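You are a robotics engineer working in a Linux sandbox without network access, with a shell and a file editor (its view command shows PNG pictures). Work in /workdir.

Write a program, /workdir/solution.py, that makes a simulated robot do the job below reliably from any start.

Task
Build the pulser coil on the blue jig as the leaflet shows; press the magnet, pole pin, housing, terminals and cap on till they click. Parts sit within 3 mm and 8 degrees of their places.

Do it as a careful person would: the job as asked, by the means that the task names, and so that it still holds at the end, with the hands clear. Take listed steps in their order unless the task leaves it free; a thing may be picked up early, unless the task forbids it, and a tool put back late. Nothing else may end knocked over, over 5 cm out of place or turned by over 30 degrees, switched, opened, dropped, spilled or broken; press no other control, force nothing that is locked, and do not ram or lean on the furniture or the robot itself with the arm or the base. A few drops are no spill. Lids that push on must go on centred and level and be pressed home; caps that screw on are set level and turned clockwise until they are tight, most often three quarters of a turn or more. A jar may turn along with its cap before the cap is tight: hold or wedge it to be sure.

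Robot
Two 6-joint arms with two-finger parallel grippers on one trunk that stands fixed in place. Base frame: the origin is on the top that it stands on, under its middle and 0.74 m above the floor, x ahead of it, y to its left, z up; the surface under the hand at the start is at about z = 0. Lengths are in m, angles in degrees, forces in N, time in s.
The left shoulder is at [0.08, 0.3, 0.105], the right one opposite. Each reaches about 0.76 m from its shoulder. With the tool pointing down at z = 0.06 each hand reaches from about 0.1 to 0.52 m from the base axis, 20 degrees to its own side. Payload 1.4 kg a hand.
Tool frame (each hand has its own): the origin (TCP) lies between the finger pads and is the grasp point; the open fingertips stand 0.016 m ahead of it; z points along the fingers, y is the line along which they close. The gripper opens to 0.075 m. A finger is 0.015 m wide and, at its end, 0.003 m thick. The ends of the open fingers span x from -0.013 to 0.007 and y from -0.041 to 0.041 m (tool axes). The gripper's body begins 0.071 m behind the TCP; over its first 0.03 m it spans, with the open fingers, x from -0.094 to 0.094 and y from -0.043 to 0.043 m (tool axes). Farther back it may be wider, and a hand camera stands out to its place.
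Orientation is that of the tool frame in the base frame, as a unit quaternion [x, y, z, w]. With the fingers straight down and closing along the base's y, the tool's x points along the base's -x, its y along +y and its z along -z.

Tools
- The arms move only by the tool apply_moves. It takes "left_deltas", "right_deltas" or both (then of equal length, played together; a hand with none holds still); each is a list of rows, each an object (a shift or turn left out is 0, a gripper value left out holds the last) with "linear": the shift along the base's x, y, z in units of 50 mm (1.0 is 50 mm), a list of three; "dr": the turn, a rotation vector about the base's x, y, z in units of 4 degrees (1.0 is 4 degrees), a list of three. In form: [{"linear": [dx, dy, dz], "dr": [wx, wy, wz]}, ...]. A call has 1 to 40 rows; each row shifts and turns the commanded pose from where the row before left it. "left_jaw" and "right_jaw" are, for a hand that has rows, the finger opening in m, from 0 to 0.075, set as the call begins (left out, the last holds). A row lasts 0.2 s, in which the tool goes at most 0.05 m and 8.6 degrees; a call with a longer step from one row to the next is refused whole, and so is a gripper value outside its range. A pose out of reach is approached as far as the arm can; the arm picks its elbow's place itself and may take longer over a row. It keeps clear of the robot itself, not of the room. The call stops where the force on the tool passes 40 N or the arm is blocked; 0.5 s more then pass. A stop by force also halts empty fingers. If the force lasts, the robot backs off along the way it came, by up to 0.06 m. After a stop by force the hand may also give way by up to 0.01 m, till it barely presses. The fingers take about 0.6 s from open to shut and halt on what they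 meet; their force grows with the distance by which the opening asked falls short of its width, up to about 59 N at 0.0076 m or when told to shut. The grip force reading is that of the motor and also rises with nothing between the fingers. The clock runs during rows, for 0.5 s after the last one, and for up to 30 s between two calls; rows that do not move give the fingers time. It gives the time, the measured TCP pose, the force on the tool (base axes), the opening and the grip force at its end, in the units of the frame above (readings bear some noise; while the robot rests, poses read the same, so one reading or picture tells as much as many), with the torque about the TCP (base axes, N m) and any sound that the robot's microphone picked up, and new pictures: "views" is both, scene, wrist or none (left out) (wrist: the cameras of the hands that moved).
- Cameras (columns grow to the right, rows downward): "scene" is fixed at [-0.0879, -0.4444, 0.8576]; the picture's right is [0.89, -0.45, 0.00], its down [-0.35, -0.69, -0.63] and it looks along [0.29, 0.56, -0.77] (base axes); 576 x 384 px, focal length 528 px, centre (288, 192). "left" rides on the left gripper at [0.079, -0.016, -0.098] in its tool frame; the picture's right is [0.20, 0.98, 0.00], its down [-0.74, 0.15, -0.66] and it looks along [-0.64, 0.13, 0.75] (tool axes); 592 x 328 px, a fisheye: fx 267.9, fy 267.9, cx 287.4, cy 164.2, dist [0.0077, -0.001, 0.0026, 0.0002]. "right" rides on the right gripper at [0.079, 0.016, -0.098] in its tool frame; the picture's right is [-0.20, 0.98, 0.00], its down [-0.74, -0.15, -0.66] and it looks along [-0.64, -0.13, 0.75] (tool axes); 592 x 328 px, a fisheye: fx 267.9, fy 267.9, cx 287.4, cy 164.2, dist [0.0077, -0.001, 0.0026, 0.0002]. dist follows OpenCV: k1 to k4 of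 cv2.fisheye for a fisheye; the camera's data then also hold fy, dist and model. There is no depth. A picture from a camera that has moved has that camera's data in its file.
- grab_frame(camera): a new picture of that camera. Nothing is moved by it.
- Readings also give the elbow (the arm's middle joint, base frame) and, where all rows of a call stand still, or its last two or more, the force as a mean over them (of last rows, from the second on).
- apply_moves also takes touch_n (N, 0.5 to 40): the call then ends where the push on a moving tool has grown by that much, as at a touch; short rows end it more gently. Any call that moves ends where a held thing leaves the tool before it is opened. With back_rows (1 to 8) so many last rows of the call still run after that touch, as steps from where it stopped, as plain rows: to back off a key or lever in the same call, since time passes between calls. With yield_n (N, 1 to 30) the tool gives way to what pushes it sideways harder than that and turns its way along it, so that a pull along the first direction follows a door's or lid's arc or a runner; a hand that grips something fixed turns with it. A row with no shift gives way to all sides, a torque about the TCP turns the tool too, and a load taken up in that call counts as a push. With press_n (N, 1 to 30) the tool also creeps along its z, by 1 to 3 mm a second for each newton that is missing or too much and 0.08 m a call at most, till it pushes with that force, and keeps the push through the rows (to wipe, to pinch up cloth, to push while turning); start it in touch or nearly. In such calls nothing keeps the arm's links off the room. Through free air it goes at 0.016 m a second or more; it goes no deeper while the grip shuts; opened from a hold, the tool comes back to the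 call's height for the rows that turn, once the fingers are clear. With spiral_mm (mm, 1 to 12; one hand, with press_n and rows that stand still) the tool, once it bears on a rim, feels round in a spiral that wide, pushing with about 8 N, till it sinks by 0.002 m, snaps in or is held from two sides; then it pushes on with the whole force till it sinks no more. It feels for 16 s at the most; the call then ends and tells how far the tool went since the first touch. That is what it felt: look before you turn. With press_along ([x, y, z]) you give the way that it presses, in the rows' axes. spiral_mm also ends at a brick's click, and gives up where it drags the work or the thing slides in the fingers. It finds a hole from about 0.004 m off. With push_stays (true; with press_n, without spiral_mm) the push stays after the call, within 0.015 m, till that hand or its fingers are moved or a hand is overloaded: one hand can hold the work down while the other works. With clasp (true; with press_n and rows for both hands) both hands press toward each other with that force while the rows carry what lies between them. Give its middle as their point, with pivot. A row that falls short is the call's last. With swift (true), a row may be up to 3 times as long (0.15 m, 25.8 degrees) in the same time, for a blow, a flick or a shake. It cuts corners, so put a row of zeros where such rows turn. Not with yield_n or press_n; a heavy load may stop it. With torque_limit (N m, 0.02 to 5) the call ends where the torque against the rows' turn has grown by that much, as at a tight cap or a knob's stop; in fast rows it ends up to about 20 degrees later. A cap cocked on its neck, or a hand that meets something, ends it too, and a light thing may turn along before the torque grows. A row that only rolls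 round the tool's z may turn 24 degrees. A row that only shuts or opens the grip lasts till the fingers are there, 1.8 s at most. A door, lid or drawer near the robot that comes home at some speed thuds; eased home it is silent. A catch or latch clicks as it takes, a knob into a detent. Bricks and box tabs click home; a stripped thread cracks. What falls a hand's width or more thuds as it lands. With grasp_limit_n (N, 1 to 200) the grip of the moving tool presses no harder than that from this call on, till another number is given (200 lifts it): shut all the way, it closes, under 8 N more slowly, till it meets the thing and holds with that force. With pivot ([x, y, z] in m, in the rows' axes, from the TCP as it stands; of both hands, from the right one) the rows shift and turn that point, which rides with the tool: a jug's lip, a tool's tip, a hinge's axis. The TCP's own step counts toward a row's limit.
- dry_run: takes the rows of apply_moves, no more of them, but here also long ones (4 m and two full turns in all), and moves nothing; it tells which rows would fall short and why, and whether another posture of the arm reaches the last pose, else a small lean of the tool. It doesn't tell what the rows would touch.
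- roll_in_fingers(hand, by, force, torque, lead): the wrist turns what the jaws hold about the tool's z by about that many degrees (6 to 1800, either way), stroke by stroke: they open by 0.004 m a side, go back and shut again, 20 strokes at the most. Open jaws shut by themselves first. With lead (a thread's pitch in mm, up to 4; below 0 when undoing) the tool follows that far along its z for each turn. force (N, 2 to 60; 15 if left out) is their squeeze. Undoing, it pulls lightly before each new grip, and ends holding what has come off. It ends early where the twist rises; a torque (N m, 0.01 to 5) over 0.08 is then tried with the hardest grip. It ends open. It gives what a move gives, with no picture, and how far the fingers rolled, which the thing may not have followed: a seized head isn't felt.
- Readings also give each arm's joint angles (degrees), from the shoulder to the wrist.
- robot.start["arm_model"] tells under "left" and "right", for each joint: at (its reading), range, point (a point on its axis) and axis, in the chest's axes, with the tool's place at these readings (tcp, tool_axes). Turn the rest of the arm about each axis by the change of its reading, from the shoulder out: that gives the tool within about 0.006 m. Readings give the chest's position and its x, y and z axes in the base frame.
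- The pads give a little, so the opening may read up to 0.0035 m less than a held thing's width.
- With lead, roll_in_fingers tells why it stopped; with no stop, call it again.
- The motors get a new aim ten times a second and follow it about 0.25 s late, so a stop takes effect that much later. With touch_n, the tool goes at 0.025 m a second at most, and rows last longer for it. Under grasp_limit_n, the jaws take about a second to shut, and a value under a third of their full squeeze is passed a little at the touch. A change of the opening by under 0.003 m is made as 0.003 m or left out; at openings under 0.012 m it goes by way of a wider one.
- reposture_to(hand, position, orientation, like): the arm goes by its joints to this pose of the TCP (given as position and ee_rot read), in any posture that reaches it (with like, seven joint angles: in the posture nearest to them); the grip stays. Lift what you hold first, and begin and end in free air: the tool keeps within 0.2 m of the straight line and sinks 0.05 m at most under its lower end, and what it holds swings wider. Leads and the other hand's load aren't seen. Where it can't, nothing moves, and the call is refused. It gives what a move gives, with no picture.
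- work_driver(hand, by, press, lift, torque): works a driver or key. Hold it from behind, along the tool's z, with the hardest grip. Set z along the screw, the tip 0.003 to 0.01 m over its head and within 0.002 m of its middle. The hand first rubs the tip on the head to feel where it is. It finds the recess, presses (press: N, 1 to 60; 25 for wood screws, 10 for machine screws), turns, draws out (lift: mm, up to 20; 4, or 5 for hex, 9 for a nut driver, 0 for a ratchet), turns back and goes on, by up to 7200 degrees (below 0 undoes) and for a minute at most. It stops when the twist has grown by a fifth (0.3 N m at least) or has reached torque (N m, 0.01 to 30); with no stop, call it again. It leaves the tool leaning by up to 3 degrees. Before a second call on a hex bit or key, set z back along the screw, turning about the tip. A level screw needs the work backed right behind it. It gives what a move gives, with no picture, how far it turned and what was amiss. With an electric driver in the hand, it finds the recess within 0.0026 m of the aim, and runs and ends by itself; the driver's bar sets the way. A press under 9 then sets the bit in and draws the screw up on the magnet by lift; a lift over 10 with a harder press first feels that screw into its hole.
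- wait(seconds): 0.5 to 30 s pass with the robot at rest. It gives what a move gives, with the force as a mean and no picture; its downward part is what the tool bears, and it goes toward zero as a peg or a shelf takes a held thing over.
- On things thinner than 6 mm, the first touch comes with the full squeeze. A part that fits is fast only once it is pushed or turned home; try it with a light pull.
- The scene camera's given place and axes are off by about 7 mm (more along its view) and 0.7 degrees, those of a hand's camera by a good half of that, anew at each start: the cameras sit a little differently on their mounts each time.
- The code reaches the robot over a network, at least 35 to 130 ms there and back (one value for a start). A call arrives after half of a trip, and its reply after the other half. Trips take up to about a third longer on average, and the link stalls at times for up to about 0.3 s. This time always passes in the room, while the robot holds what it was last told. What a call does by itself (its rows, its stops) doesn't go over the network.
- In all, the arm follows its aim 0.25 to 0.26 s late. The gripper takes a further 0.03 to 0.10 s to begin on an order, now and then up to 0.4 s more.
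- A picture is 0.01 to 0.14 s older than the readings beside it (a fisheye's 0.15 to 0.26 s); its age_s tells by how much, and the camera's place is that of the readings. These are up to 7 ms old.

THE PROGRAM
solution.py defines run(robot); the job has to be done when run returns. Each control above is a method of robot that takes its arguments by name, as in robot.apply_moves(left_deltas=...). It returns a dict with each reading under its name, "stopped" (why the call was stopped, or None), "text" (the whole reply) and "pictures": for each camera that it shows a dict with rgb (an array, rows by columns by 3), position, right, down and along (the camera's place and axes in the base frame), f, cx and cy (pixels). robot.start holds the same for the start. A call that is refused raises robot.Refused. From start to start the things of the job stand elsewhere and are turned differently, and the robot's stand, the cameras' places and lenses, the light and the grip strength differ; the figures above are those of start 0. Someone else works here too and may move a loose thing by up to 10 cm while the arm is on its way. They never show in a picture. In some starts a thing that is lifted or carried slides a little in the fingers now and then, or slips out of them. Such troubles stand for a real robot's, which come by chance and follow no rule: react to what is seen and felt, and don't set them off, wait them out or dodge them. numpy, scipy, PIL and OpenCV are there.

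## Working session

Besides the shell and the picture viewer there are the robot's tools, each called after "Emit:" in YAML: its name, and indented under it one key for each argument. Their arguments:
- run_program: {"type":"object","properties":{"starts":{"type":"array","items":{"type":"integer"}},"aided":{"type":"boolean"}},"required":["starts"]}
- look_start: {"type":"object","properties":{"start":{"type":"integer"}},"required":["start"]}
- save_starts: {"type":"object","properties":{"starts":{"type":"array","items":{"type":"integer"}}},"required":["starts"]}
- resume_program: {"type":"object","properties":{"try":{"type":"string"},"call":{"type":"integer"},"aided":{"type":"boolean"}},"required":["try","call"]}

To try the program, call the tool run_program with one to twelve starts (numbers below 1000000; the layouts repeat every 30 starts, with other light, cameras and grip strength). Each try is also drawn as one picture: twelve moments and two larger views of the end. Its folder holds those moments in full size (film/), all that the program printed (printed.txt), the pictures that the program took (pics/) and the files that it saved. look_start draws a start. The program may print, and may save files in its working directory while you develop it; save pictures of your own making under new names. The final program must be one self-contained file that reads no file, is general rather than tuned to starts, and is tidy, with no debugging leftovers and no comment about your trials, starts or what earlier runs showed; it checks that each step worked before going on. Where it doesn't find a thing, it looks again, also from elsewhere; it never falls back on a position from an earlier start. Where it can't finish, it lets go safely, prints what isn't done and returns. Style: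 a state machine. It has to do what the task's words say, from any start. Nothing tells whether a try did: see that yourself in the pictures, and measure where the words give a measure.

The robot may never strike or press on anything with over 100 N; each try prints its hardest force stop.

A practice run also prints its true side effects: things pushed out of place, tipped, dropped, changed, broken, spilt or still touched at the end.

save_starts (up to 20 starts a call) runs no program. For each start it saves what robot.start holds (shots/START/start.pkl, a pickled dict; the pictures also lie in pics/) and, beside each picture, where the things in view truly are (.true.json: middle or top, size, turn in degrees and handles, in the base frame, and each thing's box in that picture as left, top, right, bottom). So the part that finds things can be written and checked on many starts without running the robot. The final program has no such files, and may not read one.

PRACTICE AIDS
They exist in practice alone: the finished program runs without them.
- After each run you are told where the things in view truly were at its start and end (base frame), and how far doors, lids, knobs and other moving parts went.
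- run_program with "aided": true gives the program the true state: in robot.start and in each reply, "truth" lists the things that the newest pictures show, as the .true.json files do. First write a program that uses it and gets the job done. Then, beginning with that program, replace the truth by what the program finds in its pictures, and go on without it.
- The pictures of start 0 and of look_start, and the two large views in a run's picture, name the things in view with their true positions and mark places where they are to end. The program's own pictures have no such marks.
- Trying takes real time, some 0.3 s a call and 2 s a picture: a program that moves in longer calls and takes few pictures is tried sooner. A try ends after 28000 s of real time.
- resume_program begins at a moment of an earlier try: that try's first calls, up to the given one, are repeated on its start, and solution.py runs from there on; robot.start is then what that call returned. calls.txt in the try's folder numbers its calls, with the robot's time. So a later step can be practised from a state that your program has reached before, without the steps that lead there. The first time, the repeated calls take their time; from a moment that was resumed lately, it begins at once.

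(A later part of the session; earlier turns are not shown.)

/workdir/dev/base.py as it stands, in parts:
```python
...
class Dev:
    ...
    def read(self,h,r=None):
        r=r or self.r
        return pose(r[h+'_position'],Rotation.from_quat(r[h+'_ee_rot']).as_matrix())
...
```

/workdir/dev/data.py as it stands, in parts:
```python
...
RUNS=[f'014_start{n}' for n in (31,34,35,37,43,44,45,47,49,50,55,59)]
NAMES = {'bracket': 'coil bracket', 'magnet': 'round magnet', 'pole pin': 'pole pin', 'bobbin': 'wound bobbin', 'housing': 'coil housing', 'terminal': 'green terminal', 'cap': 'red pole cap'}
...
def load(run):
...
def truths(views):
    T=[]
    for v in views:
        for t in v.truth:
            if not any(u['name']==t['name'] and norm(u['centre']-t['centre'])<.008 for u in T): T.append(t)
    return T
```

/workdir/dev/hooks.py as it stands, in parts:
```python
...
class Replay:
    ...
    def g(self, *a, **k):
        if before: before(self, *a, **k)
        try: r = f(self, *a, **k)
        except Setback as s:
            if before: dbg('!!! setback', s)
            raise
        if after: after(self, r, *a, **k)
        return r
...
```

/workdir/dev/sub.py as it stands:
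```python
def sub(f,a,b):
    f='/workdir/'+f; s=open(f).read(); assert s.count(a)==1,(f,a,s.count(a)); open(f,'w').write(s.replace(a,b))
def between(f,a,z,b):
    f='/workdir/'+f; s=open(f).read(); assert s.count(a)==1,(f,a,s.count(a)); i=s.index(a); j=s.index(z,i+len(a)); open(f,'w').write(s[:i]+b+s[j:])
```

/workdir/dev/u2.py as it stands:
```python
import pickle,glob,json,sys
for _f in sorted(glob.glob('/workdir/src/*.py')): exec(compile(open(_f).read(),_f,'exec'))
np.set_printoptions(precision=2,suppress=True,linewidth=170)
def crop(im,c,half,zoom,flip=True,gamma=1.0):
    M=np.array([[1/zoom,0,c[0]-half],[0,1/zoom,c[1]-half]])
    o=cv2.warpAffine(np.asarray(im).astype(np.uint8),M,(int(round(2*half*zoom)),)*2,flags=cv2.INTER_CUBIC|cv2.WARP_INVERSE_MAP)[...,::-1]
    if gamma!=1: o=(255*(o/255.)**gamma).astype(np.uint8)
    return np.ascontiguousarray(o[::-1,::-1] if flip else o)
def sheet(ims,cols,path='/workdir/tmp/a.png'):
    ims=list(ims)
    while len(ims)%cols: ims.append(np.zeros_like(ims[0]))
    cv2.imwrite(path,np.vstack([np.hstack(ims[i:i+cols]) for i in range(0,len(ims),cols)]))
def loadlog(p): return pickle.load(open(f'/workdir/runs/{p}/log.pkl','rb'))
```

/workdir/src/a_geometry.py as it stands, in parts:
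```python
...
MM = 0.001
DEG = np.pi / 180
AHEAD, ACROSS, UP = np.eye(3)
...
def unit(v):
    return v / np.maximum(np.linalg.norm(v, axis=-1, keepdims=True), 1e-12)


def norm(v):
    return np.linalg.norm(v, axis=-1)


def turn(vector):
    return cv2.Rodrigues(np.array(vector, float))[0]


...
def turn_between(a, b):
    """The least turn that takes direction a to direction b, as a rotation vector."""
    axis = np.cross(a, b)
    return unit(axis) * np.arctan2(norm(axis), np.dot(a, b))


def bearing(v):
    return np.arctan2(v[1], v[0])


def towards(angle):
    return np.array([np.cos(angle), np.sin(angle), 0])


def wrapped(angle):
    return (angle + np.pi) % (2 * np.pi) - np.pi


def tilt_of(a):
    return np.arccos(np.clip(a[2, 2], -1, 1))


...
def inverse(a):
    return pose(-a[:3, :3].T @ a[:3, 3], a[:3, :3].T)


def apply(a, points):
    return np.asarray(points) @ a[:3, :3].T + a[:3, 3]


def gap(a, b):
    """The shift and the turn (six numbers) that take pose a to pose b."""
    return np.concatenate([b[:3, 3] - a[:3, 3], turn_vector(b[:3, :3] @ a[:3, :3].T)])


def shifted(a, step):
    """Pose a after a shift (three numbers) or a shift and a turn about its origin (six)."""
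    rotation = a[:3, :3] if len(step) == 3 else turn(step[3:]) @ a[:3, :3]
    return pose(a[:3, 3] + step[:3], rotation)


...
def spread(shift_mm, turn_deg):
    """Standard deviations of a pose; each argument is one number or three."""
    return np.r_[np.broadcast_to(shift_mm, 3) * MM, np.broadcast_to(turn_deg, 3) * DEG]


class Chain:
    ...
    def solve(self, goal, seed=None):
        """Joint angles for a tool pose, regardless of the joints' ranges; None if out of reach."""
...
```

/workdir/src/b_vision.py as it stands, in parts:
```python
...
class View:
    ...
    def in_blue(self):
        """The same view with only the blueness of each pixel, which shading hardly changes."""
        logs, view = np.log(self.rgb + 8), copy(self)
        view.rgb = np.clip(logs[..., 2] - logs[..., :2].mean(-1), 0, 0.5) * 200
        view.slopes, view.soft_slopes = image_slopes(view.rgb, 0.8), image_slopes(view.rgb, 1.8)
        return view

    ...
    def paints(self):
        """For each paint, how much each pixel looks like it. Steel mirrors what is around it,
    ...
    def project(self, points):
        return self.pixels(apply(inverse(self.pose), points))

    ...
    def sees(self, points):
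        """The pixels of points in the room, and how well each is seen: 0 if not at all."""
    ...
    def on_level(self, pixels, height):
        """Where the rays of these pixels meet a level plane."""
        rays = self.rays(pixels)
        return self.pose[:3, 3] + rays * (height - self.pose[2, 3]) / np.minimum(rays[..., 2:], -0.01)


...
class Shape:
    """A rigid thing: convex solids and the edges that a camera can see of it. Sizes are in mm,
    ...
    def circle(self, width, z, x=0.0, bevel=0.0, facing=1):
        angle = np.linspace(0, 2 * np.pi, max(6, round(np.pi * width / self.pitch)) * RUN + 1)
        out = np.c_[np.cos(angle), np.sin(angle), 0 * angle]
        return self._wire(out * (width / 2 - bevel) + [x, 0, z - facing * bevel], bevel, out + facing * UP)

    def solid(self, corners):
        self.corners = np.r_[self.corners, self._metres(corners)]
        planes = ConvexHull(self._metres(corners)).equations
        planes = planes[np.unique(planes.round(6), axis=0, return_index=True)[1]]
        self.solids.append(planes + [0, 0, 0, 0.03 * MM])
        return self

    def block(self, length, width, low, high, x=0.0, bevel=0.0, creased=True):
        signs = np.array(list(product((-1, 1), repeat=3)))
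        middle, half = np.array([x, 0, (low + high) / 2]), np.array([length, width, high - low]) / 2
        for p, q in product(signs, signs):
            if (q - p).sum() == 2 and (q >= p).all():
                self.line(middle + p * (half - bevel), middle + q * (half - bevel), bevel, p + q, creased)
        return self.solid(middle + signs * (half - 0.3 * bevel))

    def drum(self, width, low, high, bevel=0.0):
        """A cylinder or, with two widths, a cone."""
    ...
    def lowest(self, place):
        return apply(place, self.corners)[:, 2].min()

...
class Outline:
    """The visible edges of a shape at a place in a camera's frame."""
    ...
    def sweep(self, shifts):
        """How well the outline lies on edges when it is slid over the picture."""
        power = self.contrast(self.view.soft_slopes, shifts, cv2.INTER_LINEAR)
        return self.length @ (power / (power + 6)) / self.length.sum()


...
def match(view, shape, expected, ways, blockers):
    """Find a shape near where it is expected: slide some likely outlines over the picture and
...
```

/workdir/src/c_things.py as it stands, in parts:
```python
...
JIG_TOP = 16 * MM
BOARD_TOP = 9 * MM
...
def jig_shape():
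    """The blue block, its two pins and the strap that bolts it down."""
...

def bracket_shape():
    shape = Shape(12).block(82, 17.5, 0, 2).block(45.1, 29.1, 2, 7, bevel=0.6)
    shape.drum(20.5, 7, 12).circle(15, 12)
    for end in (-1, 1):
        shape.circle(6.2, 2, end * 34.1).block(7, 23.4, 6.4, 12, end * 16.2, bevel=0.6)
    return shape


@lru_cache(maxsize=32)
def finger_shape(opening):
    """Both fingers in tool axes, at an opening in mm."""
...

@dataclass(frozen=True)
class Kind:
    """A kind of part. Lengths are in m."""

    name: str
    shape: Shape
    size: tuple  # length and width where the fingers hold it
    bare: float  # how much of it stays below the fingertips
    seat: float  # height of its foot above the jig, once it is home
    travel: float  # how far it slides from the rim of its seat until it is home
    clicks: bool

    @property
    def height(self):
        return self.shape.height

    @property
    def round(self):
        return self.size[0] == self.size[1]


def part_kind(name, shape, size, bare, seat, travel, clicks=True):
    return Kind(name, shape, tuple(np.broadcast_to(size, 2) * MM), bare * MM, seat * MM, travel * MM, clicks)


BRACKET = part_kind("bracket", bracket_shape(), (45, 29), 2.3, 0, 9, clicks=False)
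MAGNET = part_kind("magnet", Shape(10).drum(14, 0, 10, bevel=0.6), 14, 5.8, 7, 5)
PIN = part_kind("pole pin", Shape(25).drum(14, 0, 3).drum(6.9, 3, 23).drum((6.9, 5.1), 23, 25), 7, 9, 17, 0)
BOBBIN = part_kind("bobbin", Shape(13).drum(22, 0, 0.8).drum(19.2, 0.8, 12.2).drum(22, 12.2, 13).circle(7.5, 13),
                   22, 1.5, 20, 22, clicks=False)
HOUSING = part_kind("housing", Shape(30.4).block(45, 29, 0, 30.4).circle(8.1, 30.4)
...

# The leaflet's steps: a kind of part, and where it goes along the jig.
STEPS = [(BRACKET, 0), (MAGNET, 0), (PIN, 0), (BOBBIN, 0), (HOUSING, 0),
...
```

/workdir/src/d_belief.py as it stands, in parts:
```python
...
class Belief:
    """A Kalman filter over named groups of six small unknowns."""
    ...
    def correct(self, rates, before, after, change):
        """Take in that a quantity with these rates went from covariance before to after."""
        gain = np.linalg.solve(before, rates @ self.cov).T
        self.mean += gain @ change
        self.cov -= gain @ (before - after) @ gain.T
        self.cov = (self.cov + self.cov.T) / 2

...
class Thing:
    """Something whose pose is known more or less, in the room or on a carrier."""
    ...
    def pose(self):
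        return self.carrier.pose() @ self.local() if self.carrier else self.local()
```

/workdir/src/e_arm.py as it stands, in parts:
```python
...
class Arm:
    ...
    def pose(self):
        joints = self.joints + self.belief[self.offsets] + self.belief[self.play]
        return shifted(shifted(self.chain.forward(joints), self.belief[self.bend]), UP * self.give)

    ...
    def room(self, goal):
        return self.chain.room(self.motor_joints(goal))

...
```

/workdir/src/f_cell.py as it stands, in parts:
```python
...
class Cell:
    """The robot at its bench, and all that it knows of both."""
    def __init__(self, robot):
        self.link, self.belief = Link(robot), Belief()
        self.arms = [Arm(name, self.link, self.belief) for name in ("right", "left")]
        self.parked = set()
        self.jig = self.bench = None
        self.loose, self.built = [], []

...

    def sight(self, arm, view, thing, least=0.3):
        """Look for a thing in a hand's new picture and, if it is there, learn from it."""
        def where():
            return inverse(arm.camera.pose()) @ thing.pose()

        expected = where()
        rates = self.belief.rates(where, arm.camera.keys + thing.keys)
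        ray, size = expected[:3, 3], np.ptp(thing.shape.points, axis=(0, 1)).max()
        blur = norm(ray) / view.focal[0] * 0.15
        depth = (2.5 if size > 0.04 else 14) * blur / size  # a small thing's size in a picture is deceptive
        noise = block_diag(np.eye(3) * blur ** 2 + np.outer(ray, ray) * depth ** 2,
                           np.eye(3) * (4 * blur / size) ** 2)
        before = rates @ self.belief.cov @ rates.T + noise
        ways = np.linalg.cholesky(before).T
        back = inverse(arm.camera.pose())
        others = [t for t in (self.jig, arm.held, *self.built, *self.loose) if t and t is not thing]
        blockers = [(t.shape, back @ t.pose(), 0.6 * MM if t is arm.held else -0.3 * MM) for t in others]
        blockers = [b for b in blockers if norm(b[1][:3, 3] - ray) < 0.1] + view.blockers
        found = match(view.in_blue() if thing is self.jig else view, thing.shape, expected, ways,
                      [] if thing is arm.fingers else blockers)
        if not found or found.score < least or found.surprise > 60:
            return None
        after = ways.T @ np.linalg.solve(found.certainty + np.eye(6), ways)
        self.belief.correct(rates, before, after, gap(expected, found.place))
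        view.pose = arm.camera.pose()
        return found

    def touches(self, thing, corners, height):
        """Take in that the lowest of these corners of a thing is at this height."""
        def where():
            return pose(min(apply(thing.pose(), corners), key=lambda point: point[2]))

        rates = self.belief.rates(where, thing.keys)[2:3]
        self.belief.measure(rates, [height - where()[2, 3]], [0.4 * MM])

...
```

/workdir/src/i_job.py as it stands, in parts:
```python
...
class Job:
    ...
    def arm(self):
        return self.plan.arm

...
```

View /workdir/tmp/a.png

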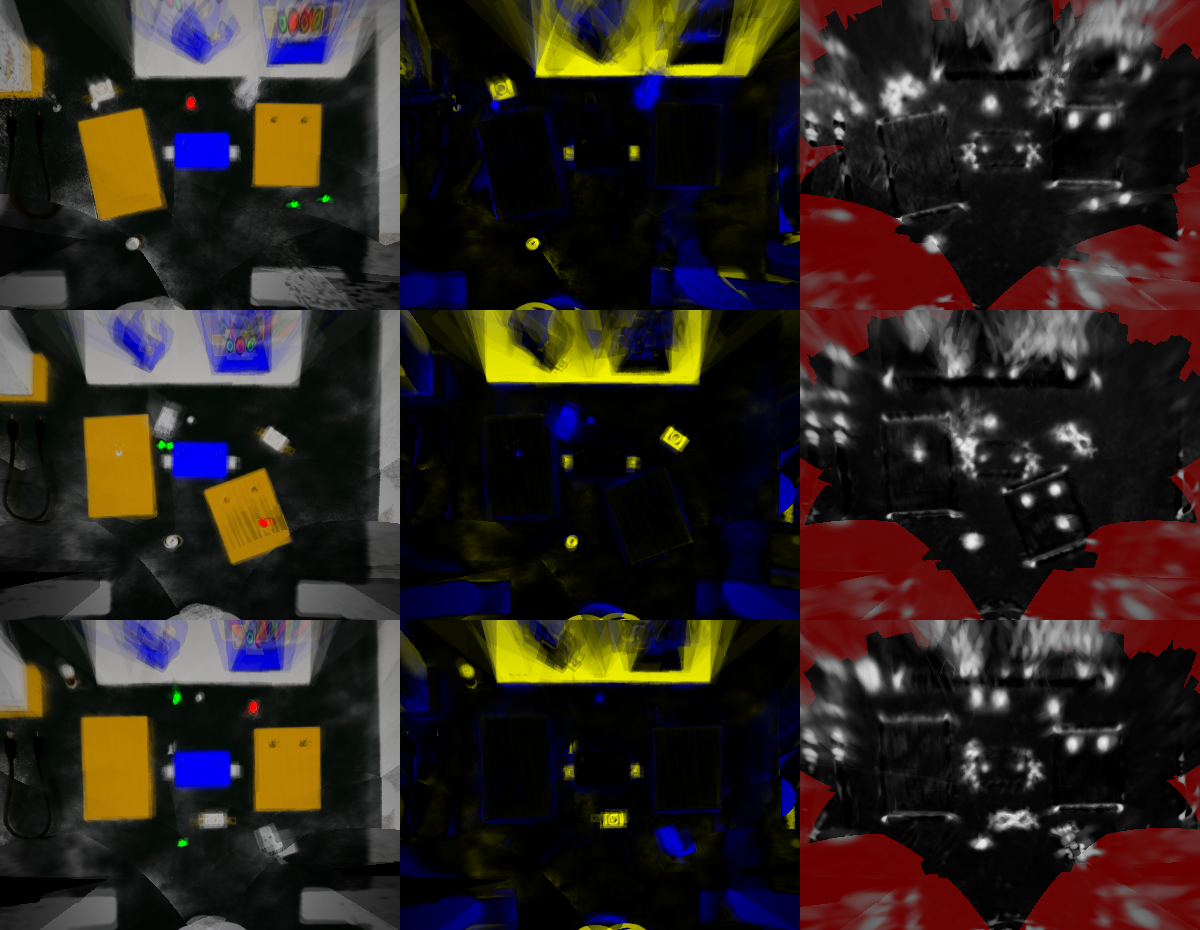

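```bash
cd /workdir && cat > tmp/s5.py <<'E'
exec(open('/workdir/dev/data.py').read())
ims=[]
for run in ('014_start35','014_start47','014_start59'):
    V,J=load(run); b=[t for t in truths(V) if 'short' in t['name']][0]; B=pose(b['centre']*[1,1,0],turn(UP*b['yaw']*DEG))
    for z in (.009,.018):
        xs=np.arange(-.08,.08,.0004); G=apply(B,np.dstack([*np.meshgrid(xs,np.arange(.1,.02,-.0004)),np.full((200,400),z)])); S=[v.sees(G) for v in V]
        S=[(p,w**3) for p,w in S]
        im=sum(cv2.remap(v.rgb,p,None,cv2.INTER_CUBIC)*w[...,None] for v,(p,w) in zip(V,S))/(sum(w for _,w in S)[...,None]+1e-6); im=np.uint8(np.clip(im[...,::-1],0,255)).copy(); im[::25,::25]=255; ims.append(im)
sheet(ims,2)
E
python3 tmp/s5.py
```

```text
(no output)
```

View /workdir/tmp/a.png

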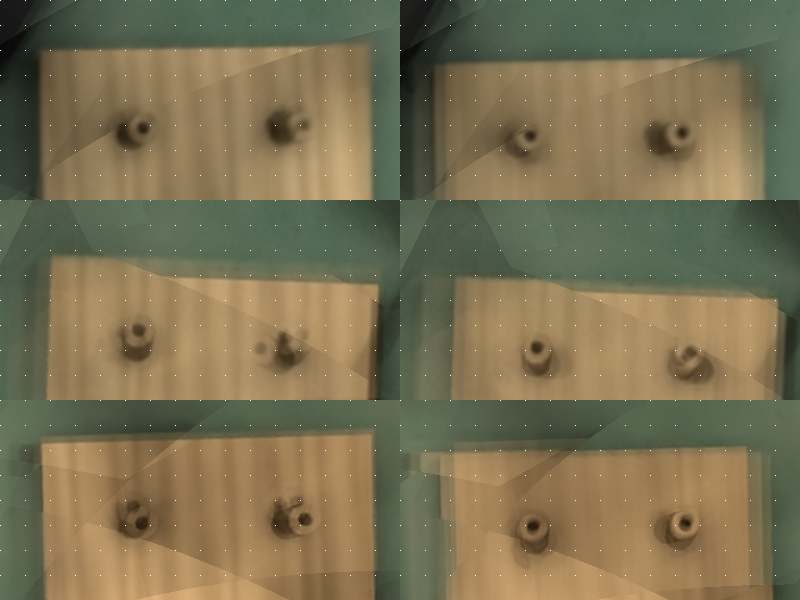

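```bash
cd /workdir && dev/d 014_start47 110 | grep -v fingers | head -34; grep -c "jig NO" runs/014*/dbg.txt | tr '\n' ' '
```

```text
[0] == FIND_JIG bracket cpu 1
[0] == CALIBRATE bracket cpu 1
[3] r see jig ok sc 0.82 sh 1.00 su 2 [0.4 5.9 -2.1 1.9 -0.2 -2.5] 
[5] r see jig ok sc 0.78 sh 0.94 su 12 [-1.9 -3.3 2.5 -0.7 2.1 -0.5] 
[7] r see jig ok sc 0.83 sh 0.95 su 4 [0.9 2. 3. 0.2 -0.7 -0.2] 
[9] r see jig ok sc 0.76 sh 1.00 su 7 [-2.5 -0.4 0.6 -0.7 -0.9 0.1] 
[12] l see jig ok sc 0.80 sh 1.00 su 23 [10.4 21. -8.5 4.8 2.5 -2.7] 
[14] l see jig ok sc 0.78 sh 0.97 su 7 [-1.8 -3.5 2. 0.8 1. -0.2] 
[16] l see jig ok sc 0.80 sh 0.99 su 2 [-0.7 0.3 1.3 -0.2 -0.5 -0.1] 
[18] l see jig ok sc 0.78 sh 0.87 su 16 [-0. -1.7 3. 1.6 -0.3 -0.2] 
[18] == SURVEY bracket cpu 3
[20] l see jig ok sc 0.91 sh 0.85 su 1 [1.8 0.6 -0.5 -0.2 -0.1 0.1] 
[22] l see jig ok sc 0.87 sh 0.86 su 3 [0.9 0.7 -2.2 -0.3 0.2 0.1] 
[24] l see jig ok sc 0.88 sh 0.81 su 3 [-0.7 -0.5 -1.9 -0.3 -0.1 -0.] 
[26] l see jig ok sc 0.84 sh 0.49 su 4 [-1.9 -0.6 -2.6 0.6 0.2 0.3] 
[28] l see jig ok sc 0.89 sh 1.00 su 2 [0.1 -1.6 -2.5 0.3 0.1 -0.1] 
[31] r see jig ok sc 0.81 sh 0.86 su 4 [0.5 5.5 -1.1 0.5 -0.1 0.1] 
[33] r see jig ok sc 0.84 sh 0.79 su 2 [0.3 -1.5 -0.5 0.4 0.1 -0.1] 
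[35] r see jig ok sc 0.80 sh 0.80 su 3 [-0.8 -1.7 -1.3 0.2 -0.3 -0.2] 
[37] r see jig ok sc 0.91 sh 0.50 su 3 [-2.6 -0.2 -2.1 -0.2 0.1 -0.2] 
[39] r see jig ok sc 0.92 sh 0.88 su 2 [-2.1 2.5 -0.8 0.2 0.3 0.1] 
[39] == INSPECT bracket cpu 5
[41] r see jig ok sc 0.92 sh 1.00 su 5 [1.4 1.3 4. 0.4 -0.1 -0.1] 
[43] r see jig ok sc 0.86 sh 0.36 su 2 [-0.2 1.9 -0.2 0.5 0. -0.] 
[45] r see jig ok sc 0.90 sh 0.47 su 1 [0.5 -0.5 1.3 0. -0.3 -0.4] 
[47] r see jig ok sc 0.89 sh 1.00 su 3 [-0.5 2.6 -1.2 0.5 0. 0.4] 
[49] r see jig out of view
[51] r see jig ok sc 0.86 sh 0.38 su 4 [-5.9 0. 0.1 0.2 0.3 -0.] 
[53] r see jig ok sc 0.91 sh 0.93 su 1 [1.3 1.5 -0.8 -0. 0.1 -0.1] 
[55] r see jig ok sc 0.89 sh 0.34 su 2 [-0.9 2.9 -0.5 0.1 0.2 0.4] 
[58] l see jig out of view
[60] l see jig ok sc 0.83 sh 0.75 su 3 [-3.9 -0.8 -0.2 0.3 -0. -0.1] 
[62] l see jig out of view
[64] l see jig ok sc 0.83 sh 0.95 su 11 [-1.8 -6. -4.3 0.6 0.4 0.3] 
runs/014_start31/dbg.txt:0 runs/014_start34/dbg.txt:0 runs/014_start35/dbg.txt:0 runs/014_start37/dbg.txt:0 runs/014_start43/dbg.txt:0 runs/014_start44/dbg.txt:0 runs/014_start45/dbg.txt:0 runs/014_start47/dbg.txt:0 runs/014_start49/dbg.txt:0 runs/014_start50/dbg.txt:0 runs/014_start55/dbg.txt:0 runs/014_start59/dbg.txt:0 
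```

```bash
cd /workdir && python3 - <<'E'
exec(open('dev/sub.py').read())
sub('src/c_things.py','def bracket_shape():','''def board_shape(length, sockets=()):
    shape = Shape(pitch=6).block(length, 130, -9, 0)
    for y in sockets:
        shape.solid([towards(a) * 6.5 + (50, y, z) for a in np.arange(8) * np.pi / 4 for z in (0, 9)])
    return shape


def bracket_shape():''')
between('src/c_things.py','@dataclass(frozen=True)\nclass Kind','# The leaflet','''@dataclass(eq=False)
class Kind:
    """A kind of part. Lengths are given in mm and kept in m."""

    name: str
    shape: Shape
    paint: str
    size: tuple  # length and width where the fingers hold it
    bare: float  # how much of it stays below the fingertips
    seat: float  # height of its foot above the jig, once it is home
    travel: float  # how far it slides from the rim of its seat until it is home
    tipped: tuple = (90,)  # the other ways it can lie, as turns about its x in degrees
    clicks: bool = True

    def __post_init__(self):
        self.size = np.broadcast_to(self.size, 2) * MM
        self.bare, self.seat, self.travel = self.bare * MM, self.seat * MM, self.travel * MM
        self.height, self.round = self.shape.height, self.size[0] == self.size[1]
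        self.radius = norm(self.shape.corners).max()

    @cached_property
    def rests(self):
        """All the ways it can lie on a level surface."""
        rests = []
        for tilt in (0, *self.tipped):
            span = 2 * np.pi if tilt % 180 else np.pi * (not self.round)
            headings = np.linspace(0, span, int(span * self.radius / (5 * MM)) + 1, endpoint=False)
            rests += [turn(UP * heading) @ turn(AHEAD * tilt * DEG) for heading in headings]
        return rests


BOARDS = board_shape(200), board_shape(160, sockets=(-30, 30))
BRACKET = Kind("bracket", bracket_shape(), "white",
               size=(45, 29), bare=2.3, seat=0, travel=9, tipped=(180,), clicks=False)
MAGNET = Kind("magnet", Shape(10).drum(14, 0, 10, bevel=0.6), "black", size=14, bare=5.8, seat=7, travel=5)
PIN = Kind("pole pin", Shape(25).drum(14, 0, 3).drum(6.9, 3, 23).drum((6.9, 5.1), 23, 25), "steel",
           size=7, bare=9, seat=17, travel=0, tipped=(100,))
BOBBIN = Kind("bobbin", Shape(13).drum(22, 0, 0.8).drum(19.2, 0.8, 12.2).drum(22, 12.2, 13).circle(7.5, 13), "white",
              size=22, bare=1.5, seat=20, travel=22, clicks=False)
HOUSING = Kind("housing", housing_shape(), "black", size=(45, 29), bare=15, seat=7, travel=26, tipped=(90, 180))
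TERMINAL = Kind("terminal", Shape(25).drum(11, 7, 18, bevel=0.5).drum((1.9, 3.6), 0, 3).drum(3.6, 3, 8)
                .drum(3.2, 17, 25, bevel=0.4), "green", size=11, bare=9.5, seat=30.4, travel=7)
CAP = Kind("cap", Shape(12).drum(14, 0, 12, bevel=0.5).circle(7.4, 0), "red",
           size=14, bare=4, seat=39, travel=3, tipped=(90, 180))

''')
sub('src/c_things.py','@lru_cache(maxsize=32)\ndef finger_shape','''def housing_shape():
    shape = Shape(30.4).block(45, 29, 0, 30.4).circle(8.1, 30.4)
    for end in (-1, 1):
        shape.circle(4.1, 30.4, end * 15.5)
        shape.line((-21, end * 13, 0), (21, end * 13, 0)).line((end * 21, -13, 0), (end * 21, 13, 0))
    return shape


@lru_cache(maxsize=32)
def finger_shape''')
sub('src/d_belief.py','''        return self.carrier.pose() @ self.local() if self.carrier else self.local()
''','''        return self.carrier.pose() @ self.local() if self.carrier else self.local()

    @property
    def position(self):
        return self.pose()[:3, 3]

    def distance(self, points):
        return self.shape.distance(apply(inverse(self.pose()), points))

    def find(self, camera, view, others, least):
        """Look for it in a camera's picture and, if that share of its outline shows, learn from it."""
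        def where():
            return inverse(camera.pose()) @ self.pose()

        expected = where()
        rates = self.belief.rates(where, camera.keys + self.keys)
        ray, size = expected[:3, 3], np.ptp(self.shape.points, axis=(0, 1)).max()
        blur = norm(ray) / view.focal[0] * 0.15
        depth = (2.5 if size > 0.04 else 14) * blur / size  # a small thing's size in a picture is deceptive
        noise = block_diag(np.eye(3) * blur ** 2 + np.outer(ray, ray) * depth ** 2,
                           np.eye(3) * (4 * blur / size) ** 2)
        before = rates @ self.belief.cov @ rates.T + noise
        ways = np.linalg.cholesky(before).T
        back, line = inverse(camera.pose()), np.linspace(camera.position, self.position, 20)
        blockers = [(other.shape, back @ other.pose(), 0.6 * MM if other.carrier in camera.holders else -0.3 * MM)
                    for other in others if other is not self and other.distance(line).min() < 0.7 * size]
        found = match(view, self.shape, expected, ways, blockers + view.blockers)
        if not found or found.score < least or found.surprise > 60:
            return None
        after = ways.T @ np.linalg.solve(found.certainty + np.eye(6), ways)
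        self.belief.correct(rates, before, after, gap(expected, found.place))
        return found
'''.replace('other.carrier in camera.holders','other.carrier and other.carrier is camera.carrier'))
between('src/f_cell.py','    def sight(self','    def touches','''    @property
    def fixtures(self):
        return [self.jig, *self.boards]

    @property
    def things(self):
        return self.fixtures + self.built + self.loose

    def sight(self, arm, view, thing, least=0.3):
        """Look for a thing in a hand's new picture and, if it is there, learn from it."""
        seen = view.in_blue() if thing is self.jig else copy(view) if thing is arm.fingers else view
        if thing is arm.fingers:
            seen.blockers = []
        found = thing.find(arm.camera, seen, self.things + [arm.held] * bool(arm.held), least)
        view.pose = arm.camera.pose()
        return found

''')
sub('src/f_cell.py','self.loose, self.built = [], []','self.boards, self.loose, self.built = [], [], []')
E
cat > src/g_find.py <<'E'

# -------------------------------------------------------------------------- finding things

class Finder:
    """Finds things in several pictures, which it lays together on a grid over the bench."""

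    PITCH = 2 * MM
    SHIFTS = np.array([s for s in product(range(-6, 7), repeat=2) if norm(s) < 6.5]) * 1.6 * MM

    def __init__(self, cell, views, middle, half):
        self.cell, self.views = cell, views
        x, y = np.meshgrid(*(m + np.arange(-h, h, self.PITCH) for m, h in zip(middle, half)))
        self.points = np.dstack([x, y, 0 * x])
        self.level = self.level_at(self.points)
        self.seen = [view.sees(np.dstack([x, y, self.level + BOARD_TOP])) for view in views]
        self.free = cell.backdrop.distance(self.points) > 0 if cell.backdrop else np.ones(x.shape, bool)

    def level_at(self, points):
        """The height of what lies under these points."""
        return np.max([(thing.distance(points * [1, 1, 0] + UP * 8 * MM) < 0) * thing.position[2]
                       for thing in self.cell.fixtures], axis=0)

    def mosaic(self, paint):
        total = sum(cv2.remap(view.paints[paint], pixels, None, cv2.INTER_LINEAR) * weight
                    for view, (pixels, weight) in zip(self.views, self.seen))
        return np.float32(total / (sum(weight for _, weight in self.seen) + 0.2))

    def best_views(self, points, count):
        """Some views that show these points well, and from different sides."""
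        merits = np.array([view.sees(points)[1].mean() * (view.sees(points)[1] > 0).mean() ** 3 for view in self.views])
        rays = unit(np.array([view.pose[:3, 3] for view in self.views]) - points.mean(0))
        best = []
        while len(best) < count and merits.max() > 0.05:
            best.append(self.views[merits.argmax()])
            merits = merits * np.minimum(norm(rays - rays[merits.argmax()]) / 0.6, 1)
        return best

    def fit(self, shape, place, scale, views):
        """A shape fitted to these views, and how well it fits them."""
        belief = Belief()
        thing = Thing(belief, place, scale, shape)
        found = [thing.find(Thing(belief, view.pose, spread(1.6, 0.3)), view.evened, self.cell.things, 0.15)
                 for view in views]
        weights = [0.2 + each.share if each else 0.5 for each in found]
        return thing, np.average([each.merit if each else 0.1 for each in found], weights=weights)

    def backdrop(self):
        """Large things behind the jig, such as the leaflet."""
        other = np.uint8((self.mosaic("grey") + self.mosaic("blue") > 0.6)
                         & (self.points[..., 0] > self.cell.jig.position[0] + 0.1))
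        for way, size in ((cv2.MORPH_OPEN, 5), (cv2.MORPH_CLOSE, 5), (cv2.MORPH_OPEN, (45, 7))):
            other = cv2.morphologyEx(other, way, np.ones(np.broadcast_to(size, 2), np.uint8))
        return Backdrop(self.points, np.maximum.accumulate(other, axis=1))

    def boards(self):
        """The places of the boards: where rectangles of their sizes cover the most wood."""
        wood, places = self.mosaic("wood") - 0.5, []
        for shape in BOARDS:
            half, options = shape.corners.max(0)[:2], []
            offsets = self.points[:121, :121] - self.points[60, 60]
            for heading in np.arange(0, 180, 3) * DEG:
                inside = np.float32((np.abs(offsets @ turn(UP * heading))[..., :2] < half).all(-1))
                cover = cv2.filter2D(wood, -1, inside / inside.sum(), borderType=cv2.BORDER_CONSTANT)
                options.append((cover.max(), heading, cover.argmax()))
            cover, heading, index = max(options)
            if cover > 0.2:
                middle = self.points.reshape(-1, 3)[index] + UP * BOARD_TOP
                ends = [pose(middle, turn(UP * (heading + flip))) for flip in (0, np.pi)]
                corners = self.mosaic("steel")
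                place = max(ends, key=lambda end: corners[shape.distance(
                    apply(inverse(end), self.points + UP * 1.5 * BOARD_TOP)) < 2 * MM].sum())
                views = self.best_views(apply(place, shape.corners), 3)
                board, _ = self.fit(shape, place, spread((3, 3, 0.1), (0.05, 0.05, 1.5)), views)
                wood[board.distance(self.points) < 5 * MM] = -0.5
                places.append((shape, board.pose()))
        return places

    def candidates(self, kind, count):
        """Points of the bench where the pictures have a patch of a part's paint and size."""
        paint, size = self.mosaic(kind.paint), kind.radius / self.PITCH
        merit = cv2.GaussianBlur(paint, (0, 0), size / 3.5) - 0.8 * cv2.GaussianBlur(paint, (0, 0), size * 1.2)
        for thing in self.cell.things:
            near = norm(self.points - thing.position) < 0.1
            above = self.points[near] + UP * (self.level[near][:, None] + 6 * MM)
            merit[near] *= (thing.distance(above) > 2 * MM) | (thing is self.cell.jig)
        merit *= self.free
        for _ in range(count):
            index = np.unravel_index(merit.argmax(), merit.shape)
            if merit[index] < 0.04:
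                return
            yield self.points[index] + UP * self.level[index]
            merit[norm(self.points - self.points[index]) < 0.9 * kind.radius] = 0

    def glance(self, kind, place, views):
        """Slide a part's outline over these views: how well it fits at best, and where."""
        scores, spots = [], []
        for view in views:
            local = inverse(view.pose) @ place
            outline = Outline(view.evened, kind.shape, local, [])
            if len(outline.at) < 5:
                return 0, place
            shifts = self.SHIFTS * view.focal / norm(local[:3, 3]) * (1 if kind.round else 1.4)
            swept = outline.sweep(shifts)
            scores.append(swept.max())
            spots.append(view.on_level(view.pixels(local[:3, 3]) + shifts[swept.argmax()], place[2, 3]))
        middle = np.median(spots, axis=0)
        return np.mean(scores) - 8 * norm(spots - middle).mean(), pose(middle, place[:3, :3])

    def painted(self, kind, place, views):
        """How much of a part at this place has its paint."""
        points = apply(place, kind.shape.corners * (0.5 if kind.round else 0.4))
        return np.mean([np.percentile(cv2.remap(view.paints[kind.paint], np.float32(view.project(points))[None],
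                                                None, cv2.INTER_LINEAR), 70) for view in views])

    def settled(self, kind, part, rest):
        """A fitted part's pose once it rests on the surface that suits it best."""
        place, slot = part.pose(), part.belief.slots[part]
        askew = turn_between(place[:3, :3] @ rest[2], UP)
        if kind.round or norm(askew) < 4.5 * DEG:
            place = shifted(place, np.r_[0, 0, 0, askew])
        slope, options = part.belief.cov[slot[2], slot[:3]], []
        for level in (0, 3 * MM, 7 * MM, BOARD_TOP, JIG_TOP):
            rise = level - kind.shape.lowest(place)
            there = shifted(place, slope / slope[2] * rise)
            body, under = apply(there, kind.shape.points[:, 0]), np.r_[there[:2, 3], level]
            sunk = max(0, *(-thing.distance(body).min() for thing in self.cell.fixtures))
            afloat = min(level, *(abs(thing.distance(under)) for thing in self.cell.fixtures))
            options.append((rise ** 2 / slope[2] / 2 + (sunk ** 2 + afloat ** 2) / MM ** 2, there))
        return min(options, key=lambda option: option[0])

    def part(self, kind, count=6):
        """The likeliest pose of such a part that isn't known yet, and how well it fits."""
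        glances = []
        for point in self.candidates(kind, count * (3 if kind is PIN else 1)):
            views = self.best_views(point + kind.shape.corners[::7] + UP * kind.height / 2, 3)
            places = [pose(point - UP * kind.shape.lowest(pose(rotation=rest)), rest) for rest in kind.rests]
            tried = sorted((self.glance(kind, place, views[:2]) for place in places if views), key=lambda g: -g[0])
            upright = [g for g in tried[2:] if g[1][2, 2] > 0.9]
            glances += [(score + 0.3 * min(self.painted(kind, place, views), 0.5), place, views)
                        for score, place in tried[:2] + upright[:1]]
        options = []
        for _, place, views in sorted(glances, key=lambda g: -g[0])[:7]:
            beside = min(thing.distance(place[:3, 3]) for thing in self.cell.fixtures) < kind.radius + 5 * MM
            tilt = 7 if beside and not kind.round else 0.7
            part, merit = self.fit(kind.shape, place, spread((2.5, 2.5, 4 if beside else 0.5), (tilt, tilt, 6)), views)
            misfit, place = self.settled(kind, part, place[:3, :3])
            merit += min(self.painted(kind, place, views) - 0.4, 0) - 0.02 * (place[2, 2] < 0.5) - 0.004 * misfit
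            options.append((merit, place))
        self.options = options
        return max(options, key=lambda option: option[0], default=(0, None))


class Backdrop:
    """What stands behind the parts, taken as a wall that leans back from its foot."""

    def __init__(self, points, covered):
        self.origin = points[0, 0]
        self.room = Finder.PITCH * (cv2.distanceTransform(1 - covered, cv2.DIST_L2, 5)
                                    - cv2.distanceTransform(covered, cv2.DIST_L2, 5))

    def distance(self, points):
        wanted = (points - self.origin)[..., 1::-1] / Finder.PITCH
        index = np.clip(wanted.round(), 0, np.array(self.room.shape) - 1).astype(int)
        return 0.87 * self.room[index[..., 0], index[..., 1]] + 0.5 * points[..., 2]


E
cat > dev/pe.py <<'E'
# perception eval: pe.py survey|close [runs]
exec(open('/workdir/dev/data.py').read())
import time
from multiprocessing import Pool
np.set_printoptions(precision=0,suppress=True,linewidth=170); cv2.setNumThreads(1)
def mkcell(J):
    c=Cell.__new__(Cell); c.belief=Belief(); c.jig=Thing(c.belief,J,spread(1,1),jig_shape()); c.boards,c.loose,c.built,c.backdrop=[],[],[],None; return c
def judge(kind,m,p,T,opts):
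    ts=[t for t in T if t['name']==NAMES[kind.name]]
    if p is None or not ts: return f'!!{kind.name}:none'
    t=min(ts,key=lambda t:norm(t['centre']-p[:3,3])); e=(p[:3,3]-t['centre'])*1e3; tt=t['tilt']%180 if kind in(MAGNET,BOBBIN) else t['tilt']; dt=tilt_of(p)/DEG-tt
    riv=max([a for a,q in opts if min(norm(u['centre']-q[:3,3]) for u in ts)>.02],default=0)
    bad=norm(e[:2])>10 or abs(e[2])>2.5 or abs(dt)>4
    return ('!!' if bad else '')+f'{kind.name[:3]} {m*100:.0f}/{riv*100:.0f}'+(f' {e} t{tilt_of(p)/DEG:.0f}/{tt}' if bad or tt>3 else '')
def one(run):
    V,J=load(run); S=[v for v in V if v.state in('SURVEY','CALIBRATE')]; T=truths(S); c=mkcell(J); t0=time.time(); out=[]
    f=Finder(c,S,J[:3,3],(.3,.38)); c.backdrop=f.backdrop(); c.boards=[Thing(c.belief,p,spread(1,1),s) for s,p in f.boards()]
    for b,n in zip(c.boards,('long','short')):
        t=[t for t in T if n in t['name']][0]; e=(b.position-t['centre'])[:2]*1e3; d=wrapped(bearing(b.pose()[:3,0])-(t['yaw']+90)*DEG)/DEG; d=(d+90)%180-90 if n=='long' else d
        if norm(e)>6 or abs(d)>2: out.append(f'{n} {e} {d:.1f}')
    if MODE=='survey':
        f=Finder(c,S,J[:3,3],(.3,.38))
        for kind in (CAP,TERMINAL,TERMINAL,BRACKET,HOUSING,BOBBIN,MAGNET,PIN):
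            m,p=f.part(kind); out.append(judge(kind,m,p,T,f.options))
            if p is not None: c.loose.append(Thing(c.belief,p,spread(1,1),kind.shape,kind=kind))
    return f'{run[-2:]} {time.time()-t0:.0f}s '+' | '.join(out)
MODE=sys.argv[1]
if __name__=='__main__':
    with Pool(2) as P:
        for r in P.imap(one,[r if '_' in r else '014_start'+r for r in sys.argv[2:]] or RUNS): print(r,flush=True)
E
export OMP_NUM_THREADS=1 OPENBLAS_NUM_THREADS=1; python3 dev/pe.py survey
```

```text
31 34s cap 82/0 | ter 65/0 | ter 66/0 | bra 48/39 | !!hou 43/42 [-1.  3. -1.] t97/19 | bob 57/31 | mag 67/41 | pol 60/48
34 35s cap 85/0 | ter 68/0 | ter 74/0 | bra 55/38 [ 2.  4. -2.] t9/11 | hou 80/34 | bob 62/31 | mag 82/30 | pol 50/38
35 35s cap 82/0 | ter 64/0 | ter 66/0 | bra 50/42 | hou 59/23 [ 4. -1. -0.] t90/90 | !!bob 62/62 [ -67. -399.    4.] t90/0 | mag 68/54 | !!pol 41/41 [ 41. -98.  -8.] t100/0
37 38s cap 86/0 | ter 62/41 | ter 70/48 | bra 55/30 | hou 86/28 | bob 62/36 | !!mag 94/94 [-299. -375.    2.] t90/0 | !!pol 55/55 [260. 208.  -8.] t100/0
43 32s cap 84/0 | ter 68/0 | ter 71/0 | bra 56/25 | hou 71/31 | bob 61/33 | mag 70/37 | !!pol 50/50 [  71. -335.   -8.] t100/0
44 46s cap 72/0 | ter 53/0 [3. 1. 0.] t90/91 | ter 57/0 [2. 1. 0.] t90/91 | bra 58/22 | hou 71/24 [ 3.  2. -0.] t90/90 | bob 58/35 | mag 71/42 | !!pol 40/40 [ 56. 215. -17.] t100/0
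45 32s cap 82/0 | ter 67/0 | ter 68/0 | bra 63/37 | !!hou 40/40 [12.  2. -0.] t164/13 | bob 62/44 | !!mag 45/45 [279.  21.  -0.] t0/0 | !!pol 57/57 [ -27. -193.   -8.] t100/0
47 37s long [-4.  6.] -2.4 | short [-8. -0.] -1.7 | cap 63/0 | ter 71/0 | ter 71/0 | !!bra 48/29 [-6.  9.  0.] t0/0 | !!hou 75/35 [-9. -5.  0.] t0/0 | bob 43/37 | !!mag 45/45 [ 242. -355.    2.] t90/0 | !!pol 46/46 [-274. -105.    0.] t100/100
49 32s !!cap 73/0 [ 3. -4. -7.] t0/1 | ter 68/0 | ter 69/0 | bra 53/40 | hou 79/45 | bob 60/37 | mag 71/21 | !!pol 48/48 [-118.  -40.   -8.] t100/0
50 36s cap 82/0 | !!ter 62/62 [ -1. -19. -10.] t0/0 | !!ter 70/70 [ -1. -21.  -9.] t0/0 | bra 60/24 [-1.  1.  1.] t10/9 | hou 77/0 | bob 61/29 | mag 68/43 | pol 64/42
55 33s cap 78/0 | ter 63/0 | ter 68/0 | bra 51/25 | hou 68/34 | bob 45/25 | !!mag 38/38 [-99. -43.   2.] t90/0 | !!pol 40/40 [152. -56.   0.] t100/99
59 28s long [-7. -3.] 0.9 | short [ 4. -5.] 1.0 | cap 88/0 | ter 66/0 | ter 68/0 | bra 61/26 | hou 85/39 | !!bob 57/28 [ 1. 10. -0.] t0/0 | mag 73/49 | !!pol 63/63 [152. 205.   0.] t100/100
```

```bash
cd /workdir && python3 - <<'E'
exec(open('dev/sub.py').read())
sub('dev/pe.py',"def one(run):","""def tile(v,kind,p,txt):
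    c=v.project(p[:3,3]); h=max(24,kind.radius*1.5*268/norm(p[:3,3]-v.pose[:3,3])); z=80/h; im=crop(v.rgb,c,h,z,flip=False,gamma=.8)
    for q in ((Outline(v,kind.shape,inverse(v.pose)@p,[]).at[:,::3].reshape(-1,2)-c+h)*z).round().astype(int):
        if 0<=q.min() and q.max()<160: im[q[1],q[0]]=(0,255,255)
    im=np.ascontiguousarray(im[::-1,::-1]); cv2.putText(im,txt,(2,11),0,.4,(255,255,255)); return im
def tiles(f,run,kind,m,p,T):
    o=[]; t=[t for t in T if t['name']==NAMES[kind.name]]
    for q,txt in ((p,f'{run[-2:]} {kind.name[:3]} {m*100:.0f}'),(pose(min(t,key=lambda t:0 if p is None else norm(t['centre']-p[:3,3]))['centre']) if t else None,'true')):
        vs=[] if q is None else f.best_views(apply(q,kind.shape.corners[::7]),1)
        o.append(tile(vs[0],kind,q,txt) if vs else np.zeros((160,160,3),np.uint8))
    return o
def one(run):
    ims=[]""")
sub('dev/pe.py',"T,f.options))\n","T,f.options))\n            if '!!' in out[-1]: ims+=tiles(f,run,kind,m,p,T)\n")
sub('dev/pe.py',"' | '.join(out)\n","' | '.join(out),ims\n")
sub('dev/pe.py',"""        for r in P.imap(one,[r if '_' in r else '014_start'+r for r in sys.argv[2:]] or RUNS): print(r,flush=True)""","""        I=[]
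        for r,i in P.imap(one,[r if '_' in r else '014_start'+r for r in sys.argv[2:]] or RUNS): print(r,flush=True); I+=i
    if I: sheet(I[:56],8)""")
E
export OMP_NUM_THREADS=1 OPENBLAS_NUM_THREADS=1; python3 dev/pe.py survey >/dev/null
```

```text
(no output)
```

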